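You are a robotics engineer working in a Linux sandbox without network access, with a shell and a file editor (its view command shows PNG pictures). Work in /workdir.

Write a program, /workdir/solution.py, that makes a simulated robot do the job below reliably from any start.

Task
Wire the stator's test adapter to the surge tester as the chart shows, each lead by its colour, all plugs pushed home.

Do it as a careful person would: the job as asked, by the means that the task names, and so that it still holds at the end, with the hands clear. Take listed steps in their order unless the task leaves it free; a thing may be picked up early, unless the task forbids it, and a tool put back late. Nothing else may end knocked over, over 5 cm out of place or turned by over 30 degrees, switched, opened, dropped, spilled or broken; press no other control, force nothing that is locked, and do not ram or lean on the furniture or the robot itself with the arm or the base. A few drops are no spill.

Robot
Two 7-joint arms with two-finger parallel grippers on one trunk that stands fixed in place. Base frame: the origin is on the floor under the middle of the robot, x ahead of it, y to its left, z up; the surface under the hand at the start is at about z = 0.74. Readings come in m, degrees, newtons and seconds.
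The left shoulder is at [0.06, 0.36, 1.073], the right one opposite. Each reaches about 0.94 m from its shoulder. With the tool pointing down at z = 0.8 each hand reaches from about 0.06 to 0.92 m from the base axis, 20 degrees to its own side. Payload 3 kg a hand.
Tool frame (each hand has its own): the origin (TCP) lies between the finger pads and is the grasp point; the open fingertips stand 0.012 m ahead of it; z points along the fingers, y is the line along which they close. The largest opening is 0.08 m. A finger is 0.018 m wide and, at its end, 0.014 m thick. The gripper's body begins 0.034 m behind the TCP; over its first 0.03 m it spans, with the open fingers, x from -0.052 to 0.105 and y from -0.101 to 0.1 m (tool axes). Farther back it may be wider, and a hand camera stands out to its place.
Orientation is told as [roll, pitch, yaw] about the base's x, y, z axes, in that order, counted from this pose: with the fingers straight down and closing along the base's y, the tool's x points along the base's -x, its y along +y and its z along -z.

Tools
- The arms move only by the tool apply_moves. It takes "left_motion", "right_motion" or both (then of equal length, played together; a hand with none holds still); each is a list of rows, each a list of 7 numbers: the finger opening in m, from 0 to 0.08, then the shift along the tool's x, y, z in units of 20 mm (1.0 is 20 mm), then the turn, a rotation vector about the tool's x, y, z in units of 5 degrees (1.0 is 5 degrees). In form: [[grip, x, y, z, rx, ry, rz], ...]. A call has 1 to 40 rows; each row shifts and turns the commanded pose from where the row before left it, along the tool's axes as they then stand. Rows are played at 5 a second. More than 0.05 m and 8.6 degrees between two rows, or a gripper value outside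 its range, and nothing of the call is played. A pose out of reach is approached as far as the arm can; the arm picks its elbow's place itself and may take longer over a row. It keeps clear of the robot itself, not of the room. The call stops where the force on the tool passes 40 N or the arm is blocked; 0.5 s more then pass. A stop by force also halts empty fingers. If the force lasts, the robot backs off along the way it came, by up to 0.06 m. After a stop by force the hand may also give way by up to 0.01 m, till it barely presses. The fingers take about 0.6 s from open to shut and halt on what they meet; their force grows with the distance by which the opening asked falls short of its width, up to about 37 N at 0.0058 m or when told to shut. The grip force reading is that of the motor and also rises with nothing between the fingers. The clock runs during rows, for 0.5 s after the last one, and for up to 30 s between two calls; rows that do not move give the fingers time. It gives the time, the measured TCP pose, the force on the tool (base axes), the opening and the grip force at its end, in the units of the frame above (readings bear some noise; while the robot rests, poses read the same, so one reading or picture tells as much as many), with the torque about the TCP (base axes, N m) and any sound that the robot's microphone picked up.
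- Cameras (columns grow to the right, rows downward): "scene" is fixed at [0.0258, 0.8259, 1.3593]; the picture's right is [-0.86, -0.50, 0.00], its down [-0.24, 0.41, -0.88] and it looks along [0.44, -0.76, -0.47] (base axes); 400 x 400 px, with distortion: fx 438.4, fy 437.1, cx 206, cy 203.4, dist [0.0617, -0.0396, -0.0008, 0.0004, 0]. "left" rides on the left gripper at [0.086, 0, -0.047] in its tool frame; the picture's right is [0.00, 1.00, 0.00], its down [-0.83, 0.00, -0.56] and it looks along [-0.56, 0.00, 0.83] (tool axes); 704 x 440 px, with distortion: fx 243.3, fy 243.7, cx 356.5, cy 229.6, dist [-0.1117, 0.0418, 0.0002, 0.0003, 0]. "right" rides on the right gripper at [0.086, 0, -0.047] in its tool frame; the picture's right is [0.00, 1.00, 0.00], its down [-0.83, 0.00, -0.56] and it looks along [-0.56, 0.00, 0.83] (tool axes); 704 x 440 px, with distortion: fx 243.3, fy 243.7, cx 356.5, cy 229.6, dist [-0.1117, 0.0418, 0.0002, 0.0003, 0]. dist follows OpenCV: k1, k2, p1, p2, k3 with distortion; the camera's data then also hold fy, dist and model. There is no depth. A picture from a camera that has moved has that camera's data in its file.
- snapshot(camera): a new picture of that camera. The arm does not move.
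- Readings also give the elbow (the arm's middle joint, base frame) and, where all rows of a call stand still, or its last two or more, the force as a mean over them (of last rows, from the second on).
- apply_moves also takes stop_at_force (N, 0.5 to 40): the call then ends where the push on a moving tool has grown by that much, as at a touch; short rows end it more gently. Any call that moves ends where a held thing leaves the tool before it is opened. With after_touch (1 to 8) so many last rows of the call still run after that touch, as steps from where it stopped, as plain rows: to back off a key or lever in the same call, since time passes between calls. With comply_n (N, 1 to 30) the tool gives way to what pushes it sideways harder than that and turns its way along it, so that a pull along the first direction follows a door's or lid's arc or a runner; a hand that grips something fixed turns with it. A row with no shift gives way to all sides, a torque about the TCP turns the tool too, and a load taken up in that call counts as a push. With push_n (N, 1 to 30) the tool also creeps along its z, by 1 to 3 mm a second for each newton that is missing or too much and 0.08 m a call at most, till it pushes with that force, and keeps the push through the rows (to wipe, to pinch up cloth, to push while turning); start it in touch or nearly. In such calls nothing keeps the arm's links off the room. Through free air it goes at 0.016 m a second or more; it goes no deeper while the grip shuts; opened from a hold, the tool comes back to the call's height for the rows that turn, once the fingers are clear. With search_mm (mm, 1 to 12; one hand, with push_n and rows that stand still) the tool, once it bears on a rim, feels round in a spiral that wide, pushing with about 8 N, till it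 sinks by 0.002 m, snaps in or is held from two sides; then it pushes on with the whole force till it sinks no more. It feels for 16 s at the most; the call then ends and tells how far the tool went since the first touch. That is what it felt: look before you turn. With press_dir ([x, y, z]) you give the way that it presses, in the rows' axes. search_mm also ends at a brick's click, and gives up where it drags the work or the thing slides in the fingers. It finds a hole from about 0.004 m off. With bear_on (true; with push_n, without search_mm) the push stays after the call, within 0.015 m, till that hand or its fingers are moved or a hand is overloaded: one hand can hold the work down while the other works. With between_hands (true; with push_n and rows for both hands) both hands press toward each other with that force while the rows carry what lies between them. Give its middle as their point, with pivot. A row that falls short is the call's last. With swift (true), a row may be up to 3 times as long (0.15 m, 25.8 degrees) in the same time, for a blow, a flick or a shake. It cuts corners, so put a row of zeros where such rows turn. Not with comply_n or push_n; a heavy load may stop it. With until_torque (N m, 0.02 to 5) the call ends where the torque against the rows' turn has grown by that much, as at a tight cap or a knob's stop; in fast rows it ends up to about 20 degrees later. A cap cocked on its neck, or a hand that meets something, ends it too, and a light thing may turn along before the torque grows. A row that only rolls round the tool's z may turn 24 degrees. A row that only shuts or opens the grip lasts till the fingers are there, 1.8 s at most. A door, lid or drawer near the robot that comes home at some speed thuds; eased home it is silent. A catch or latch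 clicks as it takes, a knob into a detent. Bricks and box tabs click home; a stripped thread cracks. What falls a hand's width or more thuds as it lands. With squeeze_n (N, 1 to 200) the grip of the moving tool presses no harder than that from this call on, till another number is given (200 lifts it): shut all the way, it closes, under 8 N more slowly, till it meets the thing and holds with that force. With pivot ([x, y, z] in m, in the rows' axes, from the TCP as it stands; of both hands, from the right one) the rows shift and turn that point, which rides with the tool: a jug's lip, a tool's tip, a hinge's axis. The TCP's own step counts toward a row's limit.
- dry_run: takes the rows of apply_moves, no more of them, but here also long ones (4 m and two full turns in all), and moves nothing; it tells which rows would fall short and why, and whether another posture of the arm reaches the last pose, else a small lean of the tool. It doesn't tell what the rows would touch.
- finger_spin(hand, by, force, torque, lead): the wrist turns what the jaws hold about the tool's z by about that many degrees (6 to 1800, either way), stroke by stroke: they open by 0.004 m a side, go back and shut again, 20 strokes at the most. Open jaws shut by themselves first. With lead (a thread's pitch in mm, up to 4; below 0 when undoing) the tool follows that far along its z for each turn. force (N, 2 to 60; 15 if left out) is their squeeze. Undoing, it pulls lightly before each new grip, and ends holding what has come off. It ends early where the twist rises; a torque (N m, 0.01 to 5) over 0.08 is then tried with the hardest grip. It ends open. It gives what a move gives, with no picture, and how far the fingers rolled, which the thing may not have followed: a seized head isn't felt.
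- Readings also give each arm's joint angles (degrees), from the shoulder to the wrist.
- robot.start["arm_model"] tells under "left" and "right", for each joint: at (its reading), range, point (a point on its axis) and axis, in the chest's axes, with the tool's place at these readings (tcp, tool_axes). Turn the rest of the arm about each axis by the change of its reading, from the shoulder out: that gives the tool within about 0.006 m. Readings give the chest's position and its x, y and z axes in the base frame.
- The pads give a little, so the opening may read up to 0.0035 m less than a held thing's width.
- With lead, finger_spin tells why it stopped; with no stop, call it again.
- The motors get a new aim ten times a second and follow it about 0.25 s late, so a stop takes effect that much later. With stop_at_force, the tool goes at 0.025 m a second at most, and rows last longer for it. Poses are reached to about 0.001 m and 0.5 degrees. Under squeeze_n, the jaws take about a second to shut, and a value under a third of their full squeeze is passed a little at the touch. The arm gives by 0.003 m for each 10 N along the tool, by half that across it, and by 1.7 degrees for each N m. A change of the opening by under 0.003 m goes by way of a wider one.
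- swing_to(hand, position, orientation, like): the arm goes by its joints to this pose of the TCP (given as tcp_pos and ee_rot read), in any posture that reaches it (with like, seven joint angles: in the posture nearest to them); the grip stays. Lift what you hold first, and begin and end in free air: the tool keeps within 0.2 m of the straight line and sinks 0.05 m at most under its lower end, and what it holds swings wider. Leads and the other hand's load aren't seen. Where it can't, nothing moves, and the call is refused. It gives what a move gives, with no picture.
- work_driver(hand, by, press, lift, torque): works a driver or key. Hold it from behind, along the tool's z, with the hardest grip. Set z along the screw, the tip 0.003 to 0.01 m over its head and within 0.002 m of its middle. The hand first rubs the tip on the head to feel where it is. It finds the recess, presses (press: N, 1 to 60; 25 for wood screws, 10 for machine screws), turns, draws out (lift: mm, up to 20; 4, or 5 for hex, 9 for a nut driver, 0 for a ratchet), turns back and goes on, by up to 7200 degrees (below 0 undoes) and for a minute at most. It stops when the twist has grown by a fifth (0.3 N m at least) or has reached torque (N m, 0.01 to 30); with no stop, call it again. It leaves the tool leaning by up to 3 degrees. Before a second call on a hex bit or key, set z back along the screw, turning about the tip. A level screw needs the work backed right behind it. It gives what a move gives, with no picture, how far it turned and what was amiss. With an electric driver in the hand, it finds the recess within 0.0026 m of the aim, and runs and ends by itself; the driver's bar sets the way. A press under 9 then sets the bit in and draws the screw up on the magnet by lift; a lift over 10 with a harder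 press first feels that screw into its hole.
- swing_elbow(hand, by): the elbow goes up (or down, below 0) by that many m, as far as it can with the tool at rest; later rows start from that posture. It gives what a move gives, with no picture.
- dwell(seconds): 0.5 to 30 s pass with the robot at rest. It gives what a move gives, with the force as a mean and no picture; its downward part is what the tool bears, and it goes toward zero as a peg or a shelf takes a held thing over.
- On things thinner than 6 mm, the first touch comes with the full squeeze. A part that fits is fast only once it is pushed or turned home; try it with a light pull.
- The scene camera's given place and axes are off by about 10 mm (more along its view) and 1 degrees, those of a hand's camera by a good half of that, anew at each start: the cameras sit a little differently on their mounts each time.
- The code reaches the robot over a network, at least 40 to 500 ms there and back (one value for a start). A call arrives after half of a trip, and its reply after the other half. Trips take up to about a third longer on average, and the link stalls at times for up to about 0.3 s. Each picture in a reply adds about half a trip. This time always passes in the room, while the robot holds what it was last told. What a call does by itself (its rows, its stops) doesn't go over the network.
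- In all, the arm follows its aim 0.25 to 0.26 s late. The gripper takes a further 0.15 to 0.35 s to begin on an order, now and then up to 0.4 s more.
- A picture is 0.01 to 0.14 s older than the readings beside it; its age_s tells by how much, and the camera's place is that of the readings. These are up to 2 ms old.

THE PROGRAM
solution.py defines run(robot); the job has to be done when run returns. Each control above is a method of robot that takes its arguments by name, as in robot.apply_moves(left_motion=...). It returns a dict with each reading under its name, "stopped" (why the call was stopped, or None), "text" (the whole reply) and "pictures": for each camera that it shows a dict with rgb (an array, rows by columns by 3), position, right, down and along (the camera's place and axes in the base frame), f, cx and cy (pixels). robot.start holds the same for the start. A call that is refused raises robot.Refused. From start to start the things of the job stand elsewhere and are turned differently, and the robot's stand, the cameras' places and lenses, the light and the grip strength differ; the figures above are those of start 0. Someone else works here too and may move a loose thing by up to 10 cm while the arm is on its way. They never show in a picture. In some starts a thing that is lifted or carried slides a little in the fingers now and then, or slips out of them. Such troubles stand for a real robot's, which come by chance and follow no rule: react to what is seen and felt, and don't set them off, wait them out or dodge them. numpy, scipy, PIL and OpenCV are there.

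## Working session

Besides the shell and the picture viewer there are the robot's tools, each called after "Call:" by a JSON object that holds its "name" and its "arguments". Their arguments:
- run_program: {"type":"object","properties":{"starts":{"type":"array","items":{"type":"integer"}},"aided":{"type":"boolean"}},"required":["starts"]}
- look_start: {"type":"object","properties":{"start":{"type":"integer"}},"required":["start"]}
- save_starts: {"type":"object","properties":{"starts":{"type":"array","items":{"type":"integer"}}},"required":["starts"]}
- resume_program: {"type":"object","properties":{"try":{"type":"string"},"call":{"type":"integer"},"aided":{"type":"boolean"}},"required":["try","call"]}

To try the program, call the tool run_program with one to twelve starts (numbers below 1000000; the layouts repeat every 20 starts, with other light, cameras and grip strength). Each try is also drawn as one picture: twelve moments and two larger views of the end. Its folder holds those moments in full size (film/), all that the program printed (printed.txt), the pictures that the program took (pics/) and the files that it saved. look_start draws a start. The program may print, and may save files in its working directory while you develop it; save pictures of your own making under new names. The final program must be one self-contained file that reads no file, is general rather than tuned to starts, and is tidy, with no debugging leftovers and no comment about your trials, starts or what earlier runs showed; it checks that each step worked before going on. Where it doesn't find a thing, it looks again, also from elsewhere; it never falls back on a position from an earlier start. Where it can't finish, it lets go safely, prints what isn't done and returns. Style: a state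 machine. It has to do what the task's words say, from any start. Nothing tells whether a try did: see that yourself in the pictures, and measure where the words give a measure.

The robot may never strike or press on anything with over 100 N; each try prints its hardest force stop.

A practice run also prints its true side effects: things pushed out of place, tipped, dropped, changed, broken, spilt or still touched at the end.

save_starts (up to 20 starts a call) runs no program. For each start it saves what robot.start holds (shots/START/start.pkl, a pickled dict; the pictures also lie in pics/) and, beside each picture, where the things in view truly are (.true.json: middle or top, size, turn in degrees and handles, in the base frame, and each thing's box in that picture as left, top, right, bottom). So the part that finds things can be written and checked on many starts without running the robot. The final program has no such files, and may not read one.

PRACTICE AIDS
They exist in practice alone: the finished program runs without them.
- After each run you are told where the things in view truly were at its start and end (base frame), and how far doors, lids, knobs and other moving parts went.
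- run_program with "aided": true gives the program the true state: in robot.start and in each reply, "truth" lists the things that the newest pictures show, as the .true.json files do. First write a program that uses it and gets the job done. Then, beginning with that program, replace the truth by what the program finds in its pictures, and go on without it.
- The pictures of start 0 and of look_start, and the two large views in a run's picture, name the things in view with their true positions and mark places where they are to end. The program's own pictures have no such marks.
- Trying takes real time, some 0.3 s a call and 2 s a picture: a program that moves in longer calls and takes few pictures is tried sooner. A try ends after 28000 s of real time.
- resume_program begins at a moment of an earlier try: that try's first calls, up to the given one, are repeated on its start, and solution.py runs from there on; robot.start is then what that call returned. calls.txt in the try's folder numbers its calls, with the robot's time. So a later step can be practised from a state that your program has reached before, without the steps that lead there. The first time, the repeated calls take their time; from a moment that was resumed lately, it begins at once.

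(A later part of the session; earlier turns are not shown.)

```bash
cd /workdir && ls . dev && cat dev/vis.py
```

```text
.:
data
dev
m_left0.png
m_left1.png
m_right0.png
m_right1.png
m_scene.png
pics
runs
shots
solution.py
start0
v.png

dev:
arm.py
base.py
common.py
dbg.py
kin.py
mont.py
t1.py
t2.py
t3.py
t4.py
t5.py
t6.py
t7.py
t8.py
t9.py
vis.py
import cv2
import numpy as np
from scipy.optimize import least_squares
from scipy.spatial.transform import Rotation
UP = np.array([0.0, 0.0, 1.0])
BENCH = 0.74
PITCH = 0.045
SLOTS = PITCH * np.arange(-2, 3)

def unit(v):
    return v / np.linalg.norm(v, axis=-1, keepdims=True)

def heading(yaw):
    """Level unit vector at a yaw given in degrees."""
    return np.array([np.cos(np.radians(yaw)), np.sin(np.radians(yaw)), 0.0])

def yaw_of(v):
    return float(np.degrees(np.arctan2(v[1], v[0])))

class View:
    """A picture with the pose of its camera, corrected by a mount error (shift, turn)."""

    def __init__(self, picture, mount=np.zeros(6)):
        self.picture = picture
        self.rgb = np.ascontiguousarray(picture["rgb"])
        self.grey = self.rgb.astype(np.float32).mean(axis=2)
        self.focal = np.array([picture["f"], picture.get("fy", picture["f"])])
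        self.centre = np.array([picture["cx"], picture["cy"]])
        self.dist = np.array(picture.get("dist", np.zeros(5)), float)
        self.set_mount(mount)

    def set_mount(self, mount):
        axes = np.column_stack([self.picture[k] for k in ("right", "down", "along")])
        self.position = np.array(self.picture["position"]) + axes @ mount[:3]
        self.axes = axes @ Rotation.from_rotvec(mount[3:]).as_matrix()

    def distort(self, p):
        k1, k2, p1, p2, k3 = self.dist
        x, y = p[..., 0], p[..., 1]
        r2 = x * x + y * y
        radial = 1 + r2 * (k1 + r2 * (k2 + r2 * k3))
        return np.stack([x * radial + 2 * p1 * x * y + p2 * (r2 + 2 * x * x),
                         y * radial + 2 * p2 * x * y + p1 * (r2 + 2 * y * y)], axis=-1)

    def project(self, points):
        local = (np.asarray(points) - self.position) @ self.axes
        flat = np.clip(local[..., :2] / np.maximum(local[..., 2:], 1e-4), -4, 4)
        return self.distort(flat) * self.focal + self.centre

    def rays(self, pixels):
        seen = (np.asarray(pixels, float) - self.centre) / self.focal
        flat = seen.copy()
        for _ in range(25):
            flat += 0.7 * (seen - self.distort(flat))
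        return unit(np.concatenate([flat, np.ones_like(flat[..., :1])], axis=-1) @ self.axes.T)

    def on_plane(self, pixels, origin, normal=UP):
        rays = self.rays(pixels)
        return self.position + rays * (((origin - self.position) @ normal) / (rays @ normal))[..., None]

    def inside(self, pixels, border=0):
        size = np.array(self.grey.shape[::-1])
        return ((pixels >= border) & (pixels <= size - 1 - border)).all(axis=-1)

    def sample(self, image, points):
        """The image's values at a grid of points in the room."""
        pixels = self.project(points).astype(np.float32)
        return cv2.remap(image, pixels[..., 0], pixels[..., 1], cv2.INTER_CUBIC)

def grid(origin, right, down, columns, rows):
    return origin + np.asarray(columns)[None, :, None] * right + np.asarray(rows)[:, None, None] * down

class Panel:
    """A level row of five sockets; its yaw is the way in which plugs go in."""

    def __init__(self, centre, yaw):
        self.centre, self.yaw = np.array(centre, float), float(yaw)
        self.inward, self.right = heading(yaw), heading(yaw - 90)
        self.sockets = self.centre + SLOTS[:, None] * self.right

def dark_dots(view, count=400):
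    """Pixels that are darker than everything close around them."""
    log = np.log(view.grey + 15)
    best = np.zeros_like(log)
    for radius in (2.0, 3.0, 4.5, 7.0):
        smooth = cv2.GaussianBlur(log, (0, 0), radius / 4)
        ring = [cv2.warpAffine(smooth, np.float32([[1, 0, radius * np.cos(a)], [0, 1, 0.8 * radius * np.sin(a)]]),
                               log.shape[::-1], borderMode=cv2.BORDER_REPLICATE)
                for a in np.arange(8) * np.pi / 4]
        best = np.maximum(best, np.min(ring, axis=0) - smooth)
    rows, columns = np.nonzero((best > 0.04) & (best == cv2.dilate(best, np.ones((5, 5)))))
    order = np.argsort(-best[rows, columns])[:count]
    return np.column_stack([columns, rows])[order].astype(float)

def match_socket(view, panel, point, kind, reach=0.003):
    """Pixel and likeness of the socket that lies within reach of a point of the panel."""
    step, radius = 0.00025, 0.0095
    n, m = int(radius / step), int(reach / step)
    span = step * np.arange(-n - m, n + m + 1)
    patch = view.sample(view.grey, grid(point, panel.right, -UP, span, span))
    r = np.hypot(*np.meshgrid(span[m:-m], span[m:-m]))
    if kind == "tester":
        model = 1 - 0.9 * (r < 0.0025) - 0.5 * (abs(r - 0.0074) < 0.0003)
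    else:
        model = 1 - 0.9 * (r < 0.0025) - 0.8 * (r > 0.0075)
    blur = 0.7 * np.linalg.norm(point - view.position) / view.focal[0] / step
    model = cv2.GaussianBlur(model.astype(np.float32), (0, 0), blur)
    score = cv2.matchTemplate(patch, model, cv2.TM_CCOEFF_NORMED)
    row, column = np.unravel_index(np.argmax(score), score.shape)
    if not (0 < row < 2 * m and 0 < column < 2 * m):
        return view.project(point), 0.0
    def peak(a, b, c):
        return 0.5 * (a - c) / min(a - 2 * b + c, -1e-9)
    found = (point + panel.right * step * (column - m + peak(*score[row, column - 1:column + 2]))
             - UP * step * (row - m + peak(*score[row - 1:row + 2, column])))
    return view.project(found), float(score[row, column])

def is_labelled(view, panel):
    """Whether print stands above each socket, as it does not above the holes of a pegboard."""
    across, high = np.arange(-0.008, 0.0081, 0.0005), np.arange(0.012, 0.0265, 0.0005)
    for socket in panel.sockets:
        dark, light = np.percentile(view.sample(view.grey, grid(socket, panel.right, UP, across, high)), [12, 88])
        if dark > 0.8 * light:
            return False
    return True

def find_panels(view):
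    """The best row of five sockets for each instrument that the picture shows."""
    dots = dark_dots(view)
    rays = view.rays(dots)
    keep = rays[:, 2] < -0.1
    dots, rays = dots[keep], rays[keep]
    if len(dots) < 5:
        return {}
    level = rays / -rays[:, 2:]
    span = level[None] - level[:, None]
    drop = 4 * PITCH / np.maximum(np.linalg.norm(span, axis=2), 1e-6)
    plausible = (abs(view.position[2] - drop - BENCH - 0.05) < 0.03) & (-span[..., 1] > 1.5 * abs(span[..., 0]))
    best = {}
    for i, j in zip(*np.nonzero(plausible)):
        middle = view.position + drop[i, j] * (level[i] + level[j]) / 2
        panel = Panel(middle, yaw_of(span[i, j]) + 90)
        misses = np.linalg.norm(view.project(panel.sockets)[:, None] - dots, axis=2).min(axis=1)
        if misses.max() > 1.5 + 0.002 * view.focal[0] / np.linalg.norm(middle - view.position):
            continue
        if not is_labelled(view, panel):
            continue
        for kind in ("tester", "adapter"):
            likeness = np.mean([match_socket(view, panel, s, kind)[1] for s in panel.sockets])
            if likeness > best.get(kind, (0.6,))[0]:
                best[kind] = (likeness, panel)
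    return best

def sightings(view, panel, kind, reach):
    """(index, pixel) of the panel's sockets that the picture shows plainly."""
    found = []
    for index, socket in enumerate(panel.sockets):
        facing = unit(socket - view.position) @ panel.inward
        if facing > 0.45 and view.inside(view.project(socket), 25):
            pixel, likeness = match_socket(view, panel, socket, kind, reach)
            if likeness > 0.85:
                found.append((index, pixel))
    return found

def adjust(seen, panels):
    """Mount error of one camera and poses of the panels from (view, kind, index, pixel) sightings."""
    kinds = sorted({kind for _, kind, _, _ in seen})
    groups = {}
    for view, kind, index, pixel in seen:
        groups.setdefault((view, kind), []).append((index, *pixel))
    groups = {key: np.array(rows) for key, rows in groups.items()}
    def unpack(x):
        return {kind: Panel(x[6 + 4 * i:9 + 4 * i], x[9 + 4 * i]) for i, kind in enumerate(kinds)}
    def misses(x):
        placed, out = unpack(x), []
        for (view, kind), rows in groups.items():
            view.set_mount(x[:6])
            out.append((view.project(placed[kind].sockets[rows[:, 0].astype(int)]) - rows[:, 1:]).ravel())
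        return np.concatenate(out + [0.3 * x[:3] / 0.005, 0.3 * x[3:6] / 0.01])
    first = np.concatenate([np.zeros(6)] + [[*panels[k].centre, panels[k].yaw] for k in kinds])
    fit = least_squares(misses, first, loss="soft_l1", f_scale=0.7, x_scale="jac")
    return fit.x[:6], unpack(fit.x), float(np.sqrt(np.mean(misses(fit.x)[:-6] ** 2))), fit
```

```bash
cd /workdir && cat dev/arm.py dev/dbg.py dev/common.py dev/t9.py dev/mont.py; sed -n '/^def watching/,$p' solution.py
```

```text
from collections import namedtuple
DOWN = np.diag([-1.0, 1.0, -1.0])
Pose = namedtuple("Pose", "p R")

class Trouble(Exception):
    """A step did not work as it should."""

def axes_of(rpy):
    return Rotation.from_euler("xyz", rpy, degrees=True).as_matrix() @ DOWN

def aimed(position, yaw, tilt, roll=0.0):
    """Hand pose with the fingers tilted from straight down toward the yaw, camera behind them."""
    return Pose(np.array(position, float), axes_of([roll, -tilt, yaw]))

def shifted(pose, shift):
    return Pose(pose.p + shift, pose.R)

def between(poses, stride, turn):
    """Poses along straight lines through the given ones, without the first."""
    out = []
    for a, b in zip(poses, poses[1:]):
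        spin = Rotation.from_matrix(b.R @ a.R.T).as_rotvec()
        n = int(np.ceil(max(np.linalg.norm(b.p - a.p) / stride, np.degrees(np.linalg.norm(spin)) / turn, 1e-6)))
        out += [Pose(a.p + (b.p - a.p) * t, Rotation.from_rotvec(spin * t).as_matrix() @ a.R)
                for t in np.arange(1, n + 1) / n]
    return out

def box_skin(low, high, spacing=0.016):
    """Points on the surface of a box."""
    ticks = [np.linspace(a, b, int(np.ceil((b - a) / spacing)) + 1) for a, b in zip(low, high)]
    points = np.stack(np.meshgrid(*ticks), axis=-1).reshape(-1, 3)
    return points[(np.isclose(points, low) | np.isclose(points, high)).any(axis=1)]

HAND_SKIN = np.vstack([
    box_skin([-0.021, -0.102, -0.05], [0.021, 0.102, -0.034]),
    box_skin([-0.028, -0.104, -0.13], [0.028, 0.104, -0.05]),
    box_skin([-0.052, -0.016, -0.085], [-0.028, 0.016, -0.048]),
    box_skin([0.072, -0.014, -0.08], [0.094, 0.014, -0.05]),
    box_skin([0.094, -0.014, -0.08], [0.106, 0.014, -0.06]),
    box_skin([-0.042, -0.045, -0.25], [0.042, 0.045, -0.105], 0.03),
    box_skin([-0.01, -0.035, -0.034], [0.01, 0.035, -0.015])])

class Block(namedtuple("Block", "centre axes half")):
    def distance(self, points):
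        out = abs((points - self.centre) @ self.axes) - self.half
        return np.linalg.norm(np.maximum(out, 0), axis=-1) + np.minimum(out.max(axis=-1), 0)

def clearance(blocks, points):
    """Distance of each point from the bench and the blocks on it."""
    return np.min([points[..., 2] - BENCH] + [block.distance(points) for block in blocks], axis=0)

def hand_clearance(blocks, poses):
    return min(float(clearance(blocks, pose.p + HAND_SKIN @ pose.R.T).min()) for pose in poses)

class Chain:
    """Kinematics of one arm, for many postures (rows of joint angles in radians) at once."""

    def __init__(self, start, hand):
        model = start["arm_model"][hand]
        chest, axes = np.array(start["chest position"]), np.array(start["chest axes"])
        self.rest, self.limits = np.radians(model["at"]), np.radians(model["range"])
        self.points = chest + np.array(model["point"]) @ axes
        self.axes = unit(np.array(model["axis"]) @ axes)
        self.tool = Pose(chest + np.array(model["tcp"]) @ axes, (np.array(model["tool_axes"]) @ axes).T)
        self.skews = [np.cross(np.eye(3), axis) for axis in self.axes]

    def forward(self, q):
        """Tool positions, tool axes, joint positions and joint axes."""
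        R, t, points, axes = np.tile(np.eye(3), (len(q), 1, 1)), np.zeros((len(q), 3)), [], []
        for i, skew in enumerate(self.skews):
            points.append(R @ self.points[i] + t)
            axes.append(R @ self.axes[i])
            angle = (q[:, i] - self.rest[i])[:, None, None]
            R = R @ (np.eye(3) + np.sin(angle) * skew + (1 - np.cos(angle)) * (skew @ skew))
            t = points[-1] - R @ self.points[i]
        return R @ self.tool.p + t, R @ self.tool.R, np.stack(points, 1), np.stack(axes, 1)

    def solve(self, q, pose, steps):
        """Postures moved toward the pose with the least joint motion, and their last errors."""
        for _ in range(steps):
            p, R, points, axes = self.forward(q)
            error = np.hstack([pose.p - p, Rotation.from_matrix(pose.R @ R.transpose(0, 2, 1)).as_rotvec()])
            jacobian = np.concatenate([np.cross(axes, p[:, None] - points), axes], axis=2)
            gram = jacobian.transpose(0, 2, 1) @ jacobian + 1e-5 * np.eye(6)
            change = (jacobian @ np.linalg.solve(gram, error[..., None]))[..., 0]
            q = q + change * np.minimum(1, 0.4 / np.maximum(abs(change).max(axis=1, keepdims=True), 1e-9))
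        return q, abs(error).max(axis=1)

    def margin(self, q):
        return np.degrees(np.minimum(q - self.limits[:, 0], self.limits[:, 1] - q).min(axis=1))

    def postures(self, pose):
        """Different postures with the elbow up that reach the pose."""
        low, high = np.radians([[-100, 0, -80, 60, -120, 0, -190], [100, 70, 80, 160, 120, 70, 100]])
        q, error = self.solve(np.random.default_rng(0).uniform(low, high, (160, 7)), pose, 30)
        middle = self.limits.mean(axis=1)
        q = (q - middle + np.pi) % (2 * np.pi) - np.pi + middle
        elbows = self.forward(q)[2][:, 3]
        q = q[(error < 1e-3) & (self.margin(q) > 3) & (abs(q[:, 2]) < np.radians(115))
              & (elbows[:, 2] > self.points[0, 2] + 0.03)]
        return q[np.unique(np.round(q / 0.2), axis=0, return_index=True)[1]]

    def link_clearance(self, q, blocks):
        """How far the forearm and the wrist keep from the bench and the blocks."""
        points = self.forward(q)[2]
        line = np.stack([points[:, 3], (points[:, 3] + points[:, 4]) / 2, points[:, 4], points[:, 6]], axis=1)
        return clearance(blocks, line).min(axis=1) - 0.085

    def follow(self, q, poses, blocks):
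        """End postures after following the poses, and the ease of the way (above 0 if it can be done)."""
        margin, effort = np.minimum(self.margin(q) + 3, 25), np.zeros(len(q))
        for pose in between(poses, 0.02, 5):
            moved, error = self.solve(q, pose, 3)
            jump = np.degrees(abs(moved - q).max(axis=1))
            fails = (error > 2e-3) | (jump > 20) | (self.link_clearance(moved, blocks) < 0)
            margin = np.where(fails, -99, np.minimum(margin, self.margin(moved)))
            margin = np.minimum(margin, np.degrees(moved[:, 3]) - 27)
            effort = np.maximum(effort, jump)
            q = moved
        return q, np.where(margin > 3, margin + 20 - effort, margin - 100)

class Arm:
    """One arm: keeps track of the commanded pose and turns poses into rows."""

    def __init__(self, robot, hand):
        self.robot, self.hand, self.reply = robot, hand, robot.start
        self.chain = Chain(robot.start, hand)
        self.opening = min(self.read("finger_gap"), 0.08)
        self.aim = self.pose()
        self.mount = np.zeros(6)

    def read(self, name):
        return self.reply[f"{self.hand}_{name}"]

    def pose(self):
        return Pose(np.array(self.read("tcp_pos")), axes_of(self.read("ee_rot")))

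    def joints(self):
        return np.radians([self.read("joint angles")])

    def force(self):
        return np.array(self.read("ft_force"))

    def look(self):
        return View(self.robot.snapshot(camera=self.hand)["pictures"][self.hand], self.mount)

    def play(self, rows, **options):
        self.reply = self.robot.apply_moves(**{f"{self.hand}_motion": rows}, **options)
        return self.reply["stopped"]

    def still(self, count=2):
        return [[self.opening] + [0.0] * 6] * count

    def jaws(self, opening):
        self.opening = float(opening)
        self.play(self.still())

    def move(self, *poses, stride=0.03, turn=7.0, **options):
        """Goes through the poses in straight lines; tells whether it arrived."""
        rows, last = [], self.aim
        for pose in between([self.aim, *poses], stride, turn):
            spin = Rotation.from_matrix(last.R.T @ pose.R).as_rotvec(degrees=True)
            rows.append([self.opening, *(last.R.T @ (pose.p - last.p) / 0.02).tolist(), *(spin / 5).tolist()])
            last = pose
        rows += self.still(1)
        stopped = any(self.play(rows[i:i + 40], **options) for i in range(0, len(rows), 40))
        return self.arrive(last, stopped)

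    def arrive(self, pose, stopped):
        now = self.pose()
        there = (not stopped and np.linalg.norm(now.p - pose.p) < 0.005 + 0.0004 * np.linalg.norm(self.force())
                 and Rotation.from_matrix(now.R @ pose.R.T).magnitude() < np.radians(2.5))
        self.aim = pose if there else now
        return there

    def swing(self, pose, posture):
        rpy = Rotation.from_matrix(pose.R @ DOWN).as_euler("xyz", degrees=True)
        try:
            self.reply = self.robot.swing_to(hand=self.hand, position=pose.p.tolist(), orientation=rpy.tolist(),
                                             like=np.degrees(posture).tolist())
        except self.robot.Refused as why:
            print("refused", why)
            return False
        return self.arrive(pose, self.reply["stopped"])

    def swing_is_clear(self, posture, blocks):
        q = self.joints() + np.linspace(0, 1, 24)[:, None] * (posture - self.joints())
        p, R = self.chain.forward(q)[:2]
        along = unit(p[-1] - p[0] + 1e-9)
        nearest = p[0] + np.clip((p - p[0]) @ along, 0, np.linalg.norm(p[-1] - p[0]))[:, None] * along
        poses = [Pose(*pair) for pair in zip(p, R)]
        room = min(0.03, hand_clearance(blocks, [poses[0], poses[-1]]) - 0.003)
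        return (np.linalg.norm(p - nearest, axis=1).max() < 0.17 and p[:, 2].min() > min(p[0, 2], p[-1, 2]) - 0.04
                and p[:, 2].min() > BENCH + 0.05
                and hand_clearance(blocks, poses) > room and self.chain.link_clearance(q, blocks).min() > 0.01)

    def rate(self, poses, blocks):
        """Postures at the first pose from which the others can be followed, easiest first, and their ease."""
        q = self.chain.postures(poses[0])
        if len(q) == 0:
            return q, np.zeros(0)
        ease = self.chain.follow(q, poses, blocks)[1]
        order = np.argsort(-ease)
        order = order[ease[order] > 0]
        return q[order], ease[order]

    def travel(self, poses, blocks):
        """Takes the empty hand to the first pose, in a posture from which the others can be followed."""
        postures, ease = self.rate(poses, blocks)
        if len(postures) == 0:
            return False
        for detour in range(3):
            line = between([self.aim, poses[0]], 0.03, 10)
            if (self.chain.follow(self.joints(), [self.aim, *poses], blocks)[1][0] > max(0.7 * ease[0], 0)
                    and hand_clearance(blocks, line) > min(0.025, hand_clearance(blocks, [self.aim, poses[0]]) - 0.003)):
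                return self.move(poses[0])
            cost = 0.08 * np.degrees(abs(postures - self.joints()).max(axis=1)) - ease
            for posture in postures[np.argsort(cost)[:6 * (detour + 1)]]:
                if self.swing_is_clear(posture, blocks) and self.swing(poses[0], posture):
                    return True
            self.rise(blocks, 0.25 + 0.1 * detour)
        return False

    def rise(self, blocks, height):
        """Takes the hand straight up and then into an easy upright posture at a height over the bench."""
        up = shifted(self.aim, UP * np.clip(BENCH + height - self.aim.p[2], 0, 0.12))
        self.move(up)
        shoulder = self.chain.points[0]
        out = unit((self.aim.p - shoulder) * [1, 1, 0])
        hub = aimed(shoulder * [1, 1, 0] + 0.5 * out + UP * (BENCH + height + 0.05), yaw_of(out), 0)
        postures = self.chain.postures(hub)
        cost = abs(postures[:, [2, 4]]).sum(axis=1) + 0.3 * abs(postures - self.joints()).max(axis=1)
        return any(self.swing_is_clear(q, blocks) and self.swing(hub, q) for q in postures[np.argsort(cost)])

def panel_block(panel, width, front, back, top):
    axes = np.column_stack([panel.inward, panel.right, UP])
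    centre = panel.centre * [1, 1, 0] + panel.inward * (front + back) / 2 + UP * (BENCH + top / 2)
    return Block(centre, axes, np.array([back - front, width, top]) / 2)

def instrument_blocks(panels):
    blocks = []
    if "tester" in panels:
        blocks.append(panel_block(panels["tester"], 0.262, 0, 0.24, 0.162))
    if "adapter" in panels:
        blocks.append(panel_block(panels["adapter"], 0.238, 0, 0.24, 0.087))
        blocks.append(panel_block(panels["adapter"], 0.17, 0.04, 0.22, 0.2))
        blocks.append(panel_block(panels["adapter"], 0.08, 0.022, 0.1, 0.19))
    return blocks
import pickle,time
np.set_printoptions(suppress=True,precision=4,linewidth=160)
LOG=[]
def show(a,tag=''):
    l=a.reply;h=a.hand;P=a.pose()
    print(tag,h[0],l['clock'],l[h+'_tcp_pos'],l[h+'_ee_rot'],'err',((P.p-a.aim.p)*1000).round(1),'F',l[h+'_ft_force'],'gap',l[h+'_finger_gap'],[round(x) for x in l[h+'_joint angles']],(l['stopped'] or '')[:150],[x for x in l['text'].split('\n') if not x.startswith(('left','right','chest','clock','stopped'))] or '')
def snap(a,name):
    v=a.look();cv2.imwrite(name+'.png',v.rgb[...,::-1]);LOG.append((name,a.hand,dict(v.picture),{k:x for k,x in a.reply.items() if k!='pictures'}));pickle.dump(LOG,open('log.pkl','wb'));return v
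def truth(a,name):
    return [t for t in a.robot.snapshot(camera='scene')['truth'] if t['name']==name]
import pickle,json,time
def load(i):
    L={n:(h,p,r) for n,h,p,r in pickle.load(open(f'data/{i}/log.pkl','rb'))};cal=pickle.load(open(f'data/{i}/cal.pkl','rb'))
    V={n:View(p,cal[h][0]) for n,(h,p,r) in L.items()}
    P={k:Panel(*v) for k,v in {**cal['left'][1],**cal['right'][1]}.items()}
    T={}
    for c in ['scene','left','right']:
        for t in json.load(open(f'shots/{i}/pics/000_{c}.true.json'))['things']: T[(t['name'],tuple(t['centre']))]=t
    plugs=[]
    for t in T.values():
        if 'lead' in t['name']:
            col=t['name'].split()[0]
            for u in T.values():
                if u['name']==col+' plug':
                    c=np.array(u['centre']);e=min(t['corners'],key=lambda e:np.linalg.norm(c-e));plugs.append((col,c,yaw_of(c-e)))
    chart=[t for t in T.values() if 'chart' in t['name']]
    return V,P,plugs,chart,cal,L
np.set_printoptions(suppress=True,precision=4,linewidth=160)
for f in('vis','arm','common'):exec(open(f'dev/{f}.py').read())
for i in range(20):
    V,P,plugs,chart,cal,L=load(i);txt=open(f'data/{i}/printed.txt').read()
    l,r=cal['left'][1],cal['right'][1]
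    print(i,P['tester'].centre,P['adapter'].centre[1].round(4),'dLR',((l['tester'][0]-r['tester'][0])*1000).round(1),'yaw',round(l['tester'][1],1),round(r['tester'][1],1),'False',txt.count('False'),'ref',txt.count('refused'),'first',[''.join(k[0] for k in find_panels(View(L[n][1]))) for n in('l_first','r_first')],[x.split('] ')[1][:4] for x in txt.split('\n') if x.startswith('CAL')])
V,P,plugs,chart,cal,L=load(0)
import sys,cv2,numpy as np
# mont.py out cols scale files...
out,cols,sc=sys.argv[1],int(sys.argv[2]),float(sys.argv[3])
ims=[]
for f in sys.argv[4:]:
    i=cv2.imread(f)
    if i.shape[:2]==(440,704): i=cv2.rotate(i,cv2.ROTATE_180)
    i=cv2.resize(i,None,fx=sc,fy=sc,interpolation=cv2.INTER_CUBIC if sc>1 else cv2.INTER_AREA)
    cv2.putText(i,f.split('/')[-1][:-4],(4,14),0,.5,(0,255,255),1); ims.append(i)
H=max(i.shape[0] for i in ims);W=max(i.shape[1] for i in ims)
ims=[cv2.copyMakeBorder(i,0,H-i.shape[0],0,W-i.shape[1],0) for i in ims]
while len(ims)%cols: ims.append(0*ims[0])
cv2.imwrite(out,np.vstack([np.hstack(ims[k:k+cols]) for k in range(0,len(ims),cols)]))
def watching(target,yaw,tilt,roll,far):
    R=axes_of([roll,-tilt,yaw])
    return Pose(target-far*heading(yaw)+far*np.tan(np.radians(44-tilt))*UP-R@CAMERA,R)
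def run(robot):
    L,R=Arm(robot,'left'),Arm(robot,'right')
    cal={}
    for a,o,sg in((L,R,1),(R,L,-1)):
        h=a.hand[0]
        o.travel([aimed([.42,-sg*.58,1.12],-sg*20,0)],[]);show(o,'park')
        a.move(aimed([.43,.1 if sg>0 else -.15,.95],0,10));show(a);v=snap(a,h+'_first')
        found={k:p for k,(s,p) in find_panels(v).items()};print({k:(p.centre,round(p.yaw,1)) for k,p in found.items()})
        if sg>0:
            panels=found
            T=panels['tester']
            panels.setdefault('adapter',Panel(T.centre+.33*T.right,T.yaw))
        else: panels.update(found)
        T,A=panels['tester'],panels['adapter'];B=instrument_blocks(panels)+[Block(T.centre+[.04,.36,.08],np.eye(3),np.array([.1,.2,.135]))]
        if sg>0:
            for i,(y,z,yaw) in enumerate([(.25,.19,10),(.40,.17,-15)]):
                print(a.travel([aimed(T.centre+[-.17,y,z],yaw,25)],B));show(a);snap(a,f'chart{i}')
        seen=[]
        for i,(P,yaw,t,ro) in enumerate([(T,-32,8,0),(T,32,8,0),(T,0,32,0),(A if sg<0 else T,0,0,20),(A,-20*(sg>0),5,-20)]):
            ok=a.travel([watching(P.centre,yaw,t,ro,.21)],B);show(a,str(ok));v=snap(a,f'{h}_cal{i}')
            for k,(s,p) in find_panels(v).items(): seen+=[(v,k,i,px) for i,px in sightings(v,p,k,.003)]
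        m,pp,rms,fit=adjust(seen,panels);a.mount=m;panels.update(pp);cal[h]=(m,{k:(p.centre,p.yaw) for k,p in pp.items()})
        print('CAL',len(seen),m,round(rms,2),cal[h][1],np.sqrt(np.diag(np.linalg.inv(fit.jac.T@fit.jac)))[:3]*150)
        P=T if sg>0 else A
        print(a.travel([aimed(P.centre+[-.16,.12*sg,.19],0,-15)],B));show(a);snap(a,h+'_over')
    pickle.dump(cal,open('cal.pkl','wb'))
    print('\n'*3000)
```

```bash
cd /workdir && sed -i "s/cal\[h\]\[0\]/cal[h[0]][0]/; s/cal\['left'\]/cal['l']/g; s/cal\['right'\]/cal['r']/g" dev/common.py dev/t9.py && python3 dev/t9.py; nproc; python3 -c "import cv2,scipy,numpy;print(cv2.__version__,scipy.__version__,numpy.__version__)"
```

```text
0 [0.5845 0.0642 0.7902] -0.2657 dLR [0.5 0.9 0.6] yaw 0.1 0.0 False 1 ref 2 first ['ta', 'at'] ['0.04', '0.11']
1 [0.6351 0.1147 0.7902] -0.2154 dLR [ 0.1 -0.8 -2. ] yaw -0.0 0.0 False 1 ref 0 first ['ta', 'at'] ['0.04', '0.05']
2 [ 0.6852 -0.0349  0.7904] -0.3647 dLR [  7.5   6.5 -12.8] yaw 0.1 -0.1 False 2 ref 0 first ['ta', 'at'] ['0.03', '0.1 ']
3 [0.6346 0.1146 0.7893] -0.2155 dLR [-0.2  0.7  1.1] yaw 0.3 -0.1 False 1 ref 0 first ['ta', 'at'] ['0.05', '0.14']
4 [ 0.5848 -0.0347  0.7899] -0.3647 dLR [0.1 0.3 0.7] yaw 0.1 -0.1 False 1 ref 7 first ['t', 'ta'] ['0.04', '0.08']
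5 [0.5848 0.065  0.7892] -0.2654 dLR [-0.4  0.2 -0.3] yaw 0.4 0.1 False 1 ref 1 first ['ta', 'at'] ['0.03', '0.17']
6 [0.5848 0.0656 0.7901] -0.2645 dLR [-0.  -0.   0.2] yaw 0.1 -0.0 False 1 ref 1 first ['ta', 'at'] ['0.03', '0.07']
7 [0.6341 0.0149 0.7898] -0.3148 dLR [0.3 0.1 0.3] yaw 0.1 -0.1 False 1 ref 0 first ['ta', 'at'] ['0.03', '0.13']
8 [0.6352 0.0151 0.789 ] -0.317 dLR [ 0.2 -1.6 -2.7] yaw -0.1 -0.3 False 1 ref 0 first ['ta', 'at'] ['0.03', '0.08']
9 [0.5849 0.0654 0.7884] -0.264 dLR [-0.3 -0.   1.7] yaw -0.0 -0.1 False 1 ref 2 first ['t', 'at'] ['0.02', '0.04']
10 [0.6844 0.0653 0.7889] -0.2645 dLR [-0.1 -0.2  1.2] yaw 0.2 -0.2 False 1 ref 1 first ['ta', ''] ['0.04', '0.06']
11 [0.5847 0.0659 0.7895] -0.2641 dLR [ 0.5 -2.6 -2.3] yaw 0.1 -0.1 False 1 ref 3 first ['ta', 'at'] ['0.03', '0.08']
12 [0.5847 0.0655 0.7898] -0.2645 dLR [-0.  -0.3  0.1] yaw 0.1 -0.0 False 1 ref 1 first ['ta', 'at'] ['0.04', '0.06']
13 [0.585  0.0644 0.7895] -0.2657 dLR [-0.5  0.9  0.9] yaw 0.1 -0.0 False 1 ref 1 first ['ta', 'at'] ['0.03', '0.05']
14 [0.6351 0.0642 0.7908] -0.2657 dLR [ 0.3  0.6 -0.1] yaw -0.1 -0.0 False 1 ref 0 first ['ta', 'at'] ['0.05', '0.07']
15 [0.5846 0.0651 0.7896] -0.2651 dLR [-0.3  0.   0.4] yaw 0.1 -0.1 False 1 ref 5 first ['ta', 'at'] ['0.05', '0.13']
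16 [0.5843 0.1647 0.7904] -0.1652 dLR [0.2 0.2 0.3] yaw -0.0 -0.1 False 1 ref 0 first ['ta', 'at'] ['0.04', '0.08']
17 [ 0.6849 -0.0349  0.7895] -0.3651 dLR [-0.3  0.4  0.7] yaw 0.1 -0.1 False 2 ref 0 first ['ta', 'at'] ['0.04', '0.1 ']
18 [0.6346 0.1144 0.7895] -0.2157 dLR [-0.2  0.5  0.9] yaw 0.1 -0.0 False 1 ref 0 first ['ta', 'at'] ['0.03', '0.04']
19 [0.5846 0.0655 0.79  ] -0.2645 dLR [ 1.2 -3.2 -3.9] yaw 0.3 -0.0 False 1 ref 4 first ['ta', 'at'] ['0.03', '0.1 ']
2
4.12.0 1.16.1 2.3.5
```

```bash
cd /workdir && python3 dev/mont.py v.png 2 1 data/0/l_over.png data/0/r_over.png data/10/l_over.png data/10/r_over.png data/4/l_over.png data/4/r_over.png
```

```text
(no output)
```

View /workdir/v.png

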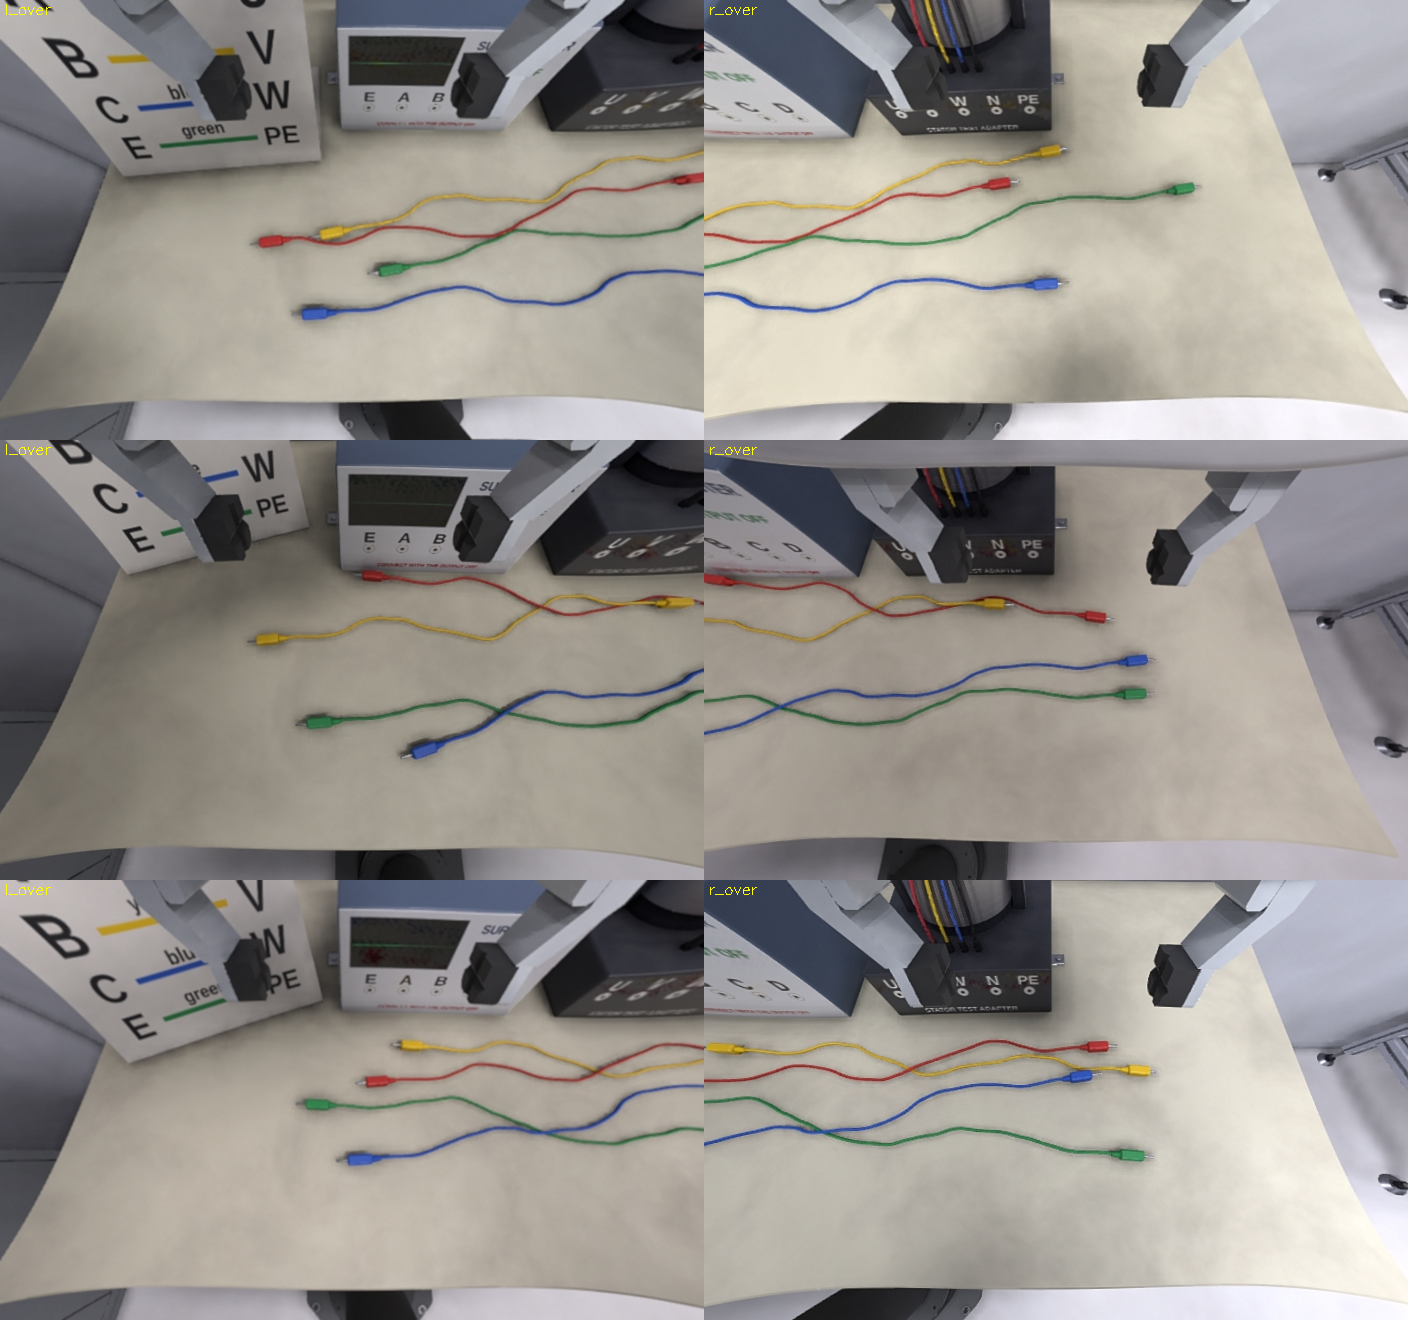

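```bash
cd /workdir && python3 dev/mont.py v.png 2 1 data/10/r_first.png data/10/r_cal2.png data/10/chart0.png data/10/chart1.png data/2/chart0.png data/2/chart1.png; grep CAL data/10/printed.txt | cut -c1-120;  for i in $(seq 0 19); do grep CAL data/$i/printed.txt | cut -c1-70 | tr '\n' ' '; echo; done
```

```text
CAL 20 [ 0.0015  0.0003  0.0072 -0.0035  0.005  -0.0051] 0.04 {'adapter': (array([ 0.6842, -0.2644,  0.7904]), -0.183612
CAL 22 [ 0.0042  0.0038 -0.008   0.0047 -0.0004 -0.0077] 0.06 {'adapter': (array([ 0.6842, -0.2645,  0.7887]), -0.210308
CAL 20 [ 0.0022 -0.001   0.0062  0.0014  0.0049  0.009 ] 0.04 {'adapte CAL 28 [-0.0041 -0.0074  0.0021 -0.0001  0.0016  0.0097] 0.11 {'adapte 
CAL 15 [ 0.0003  0.0035  0.0055 -0.0049  0.0064  0.0042] 0.04 {'adapte CAL 22 [ 0.0017  0.0007 -0.0072 -0.0013  0.0045  0.0019] 0.05 {'adapte 
CAL 5 [ 0.      0.      0.     -0.0024  0.0028  0.0026] 0.03 {'tester' CAL 28 [ 0.0027 -0.0019  0.008   0.0004 -0.003  -0.0095] 0.1 {'adapter 
CAL 19 [ 0.0021  0.0005  0.0092 -0.0074 -0.0028 -0.0135] 0.05 {'adapte CAL 28 [-0.0021 -0.0031 -0.0037 -0.0179 -0.0007  0.0085] 0.14 {'adapte 
CAL 20 [ 0.0078 -0.0015  0.0018 -0.0002  0.0024 -0.0086] 0.04 {'adapte CAL 28 [ 0.001   0.0006  0.0014  0.0024 -0.0036 -0.0001] 0.08 {'adapte 
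CAL 20 [ 0.0009 -0.0032  0.0029  0.0014  0.0163 -0.0033] 0.03 {'adapte CAL 28 [ 0.0048 -0.0035  0.0049  0.0024 -0.0028 -0.0033] 0.17 {'adapte 
CAL 20 [-0.0013 -0.0034 -0.0007  0.0095  0.0043  0.0001] 0.03 {'adapte CAL 28 [ 0.004  -0.0069 -0.0065 -0.017   0.0059  0.001 ] 0.07 {'adapte 
CAL 20 [ 0.0034 -0.0027  0.0029  0.0105  0.001  -0.0006] 0.03 {'adapte CAL 22 [ 0.0005  0.0012 -0.0092 -0.0027  0.0064 -0.    ] 0.13 {'adapte 
CAL 15 [-0.0052 -0.001  -0.0094  0.0014 -0.0069 -0.0044] 0.03 {'adapte CAL 19 [ 0.0022  0.0076  0.0051  0.0013 -0.0069  0.017 ] 0.08 {'tester 
CAL 20 [ 0.0056 -0.0015  0.0024  0.0014  0.0046 -0.0009] 0.02 {'adapte CAL 18 [ 0.0005 -0.0011 -0.0168  0.0062 -0.0005  0.0089] 0.04 {'adapte 
CAL 20 [ 0.0015  0.0003  0.0072 -0.0035  0.005  -0.0051] 0.04 {'adapte CAL 22 [ 0.0042  0.0038 -0.008   0.0047 -0.0004 -0.0077] 0.06 {'adapte 
CAL 15 [-0.0058  0.0004 -0.0071 -0.0081 -0.0055  0.0018] 0.03 {'adapte CAL 29 [-0.0004 -0.0048  0.0034 -0.0024  0.0056  0.0037] 0.08 {'adapte 
CAL 20 [ 0.0032 -0.0041 -0.0134 -0.0025  0.0012 -0.0003] 0.04 {'adapte CAL 28 [ 0.004   0.0001  0.0148 -0.0072 -0.0021 -0.0106] 0.06 {'adapte 
CAL 20 [-0.003  -0.0035 -0.0025 -0.0041 -0.0014 -0.0033] 0.03 {'adapte CAL 22 [ 0.0015  0.     -0.0097 -0.0037  0.0046  0.0013] 0.05 {'adapte 
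CAL 20 [-0.0026  0.0005  0.004  -0.0063 -0.0032 -0.0022] 0.05 {'adapte CAL 27 [-0.0058 -0.0012 -0.007  -0.0091 -0.003  -0.0006] 0.07 {'adapte 
CAL 18 [-0.0018  0.0016 -0.0021 -0.0025  0.013  -0.0027] 0.05 {'adapte CAL 21 [ 0.0009  0.0043 -0.0014 -0.0001 -0.0066  0.003 ] 0.13 {'adapte 
CAL 20 [ 0.0019 -0.002  -0.007  -0.005  -0.0006 -0.0009] 0.04 {'adapte CAL 22 [-0.0025  0.0039  0.003  -0.0037  0.006   0.0114] 0.08 {'adapte 
CAL 20 [-0.0046 -0.0045 -0.0069 -0.0057 -0.0074 -0.0072] 0.04 {'tester CAL 29 [-0.0002 -0.0048  0.011   0.0089 -0.0027  0.0032] 0.1 {'adapter 
CAL 20 [ 0.0033 -0.0028  0.0014  0.0021  0.0047 -0.0054] 0.03 {'adapte CAL 28 [-0.0004 -0.0056 -0.0157  0.006   0.0125 -0.0122] 0.04 {'adapte 
CAL 15 [ 0.0007  0.0013  0.0026  0.0032 -0.0025  0.0027] 0.03 {'adapte CAL 28 [ 0.0008 -0.0041  0.0021 -0.0067 -0.0043 -0.0028] 0.1 {'adapter 
```

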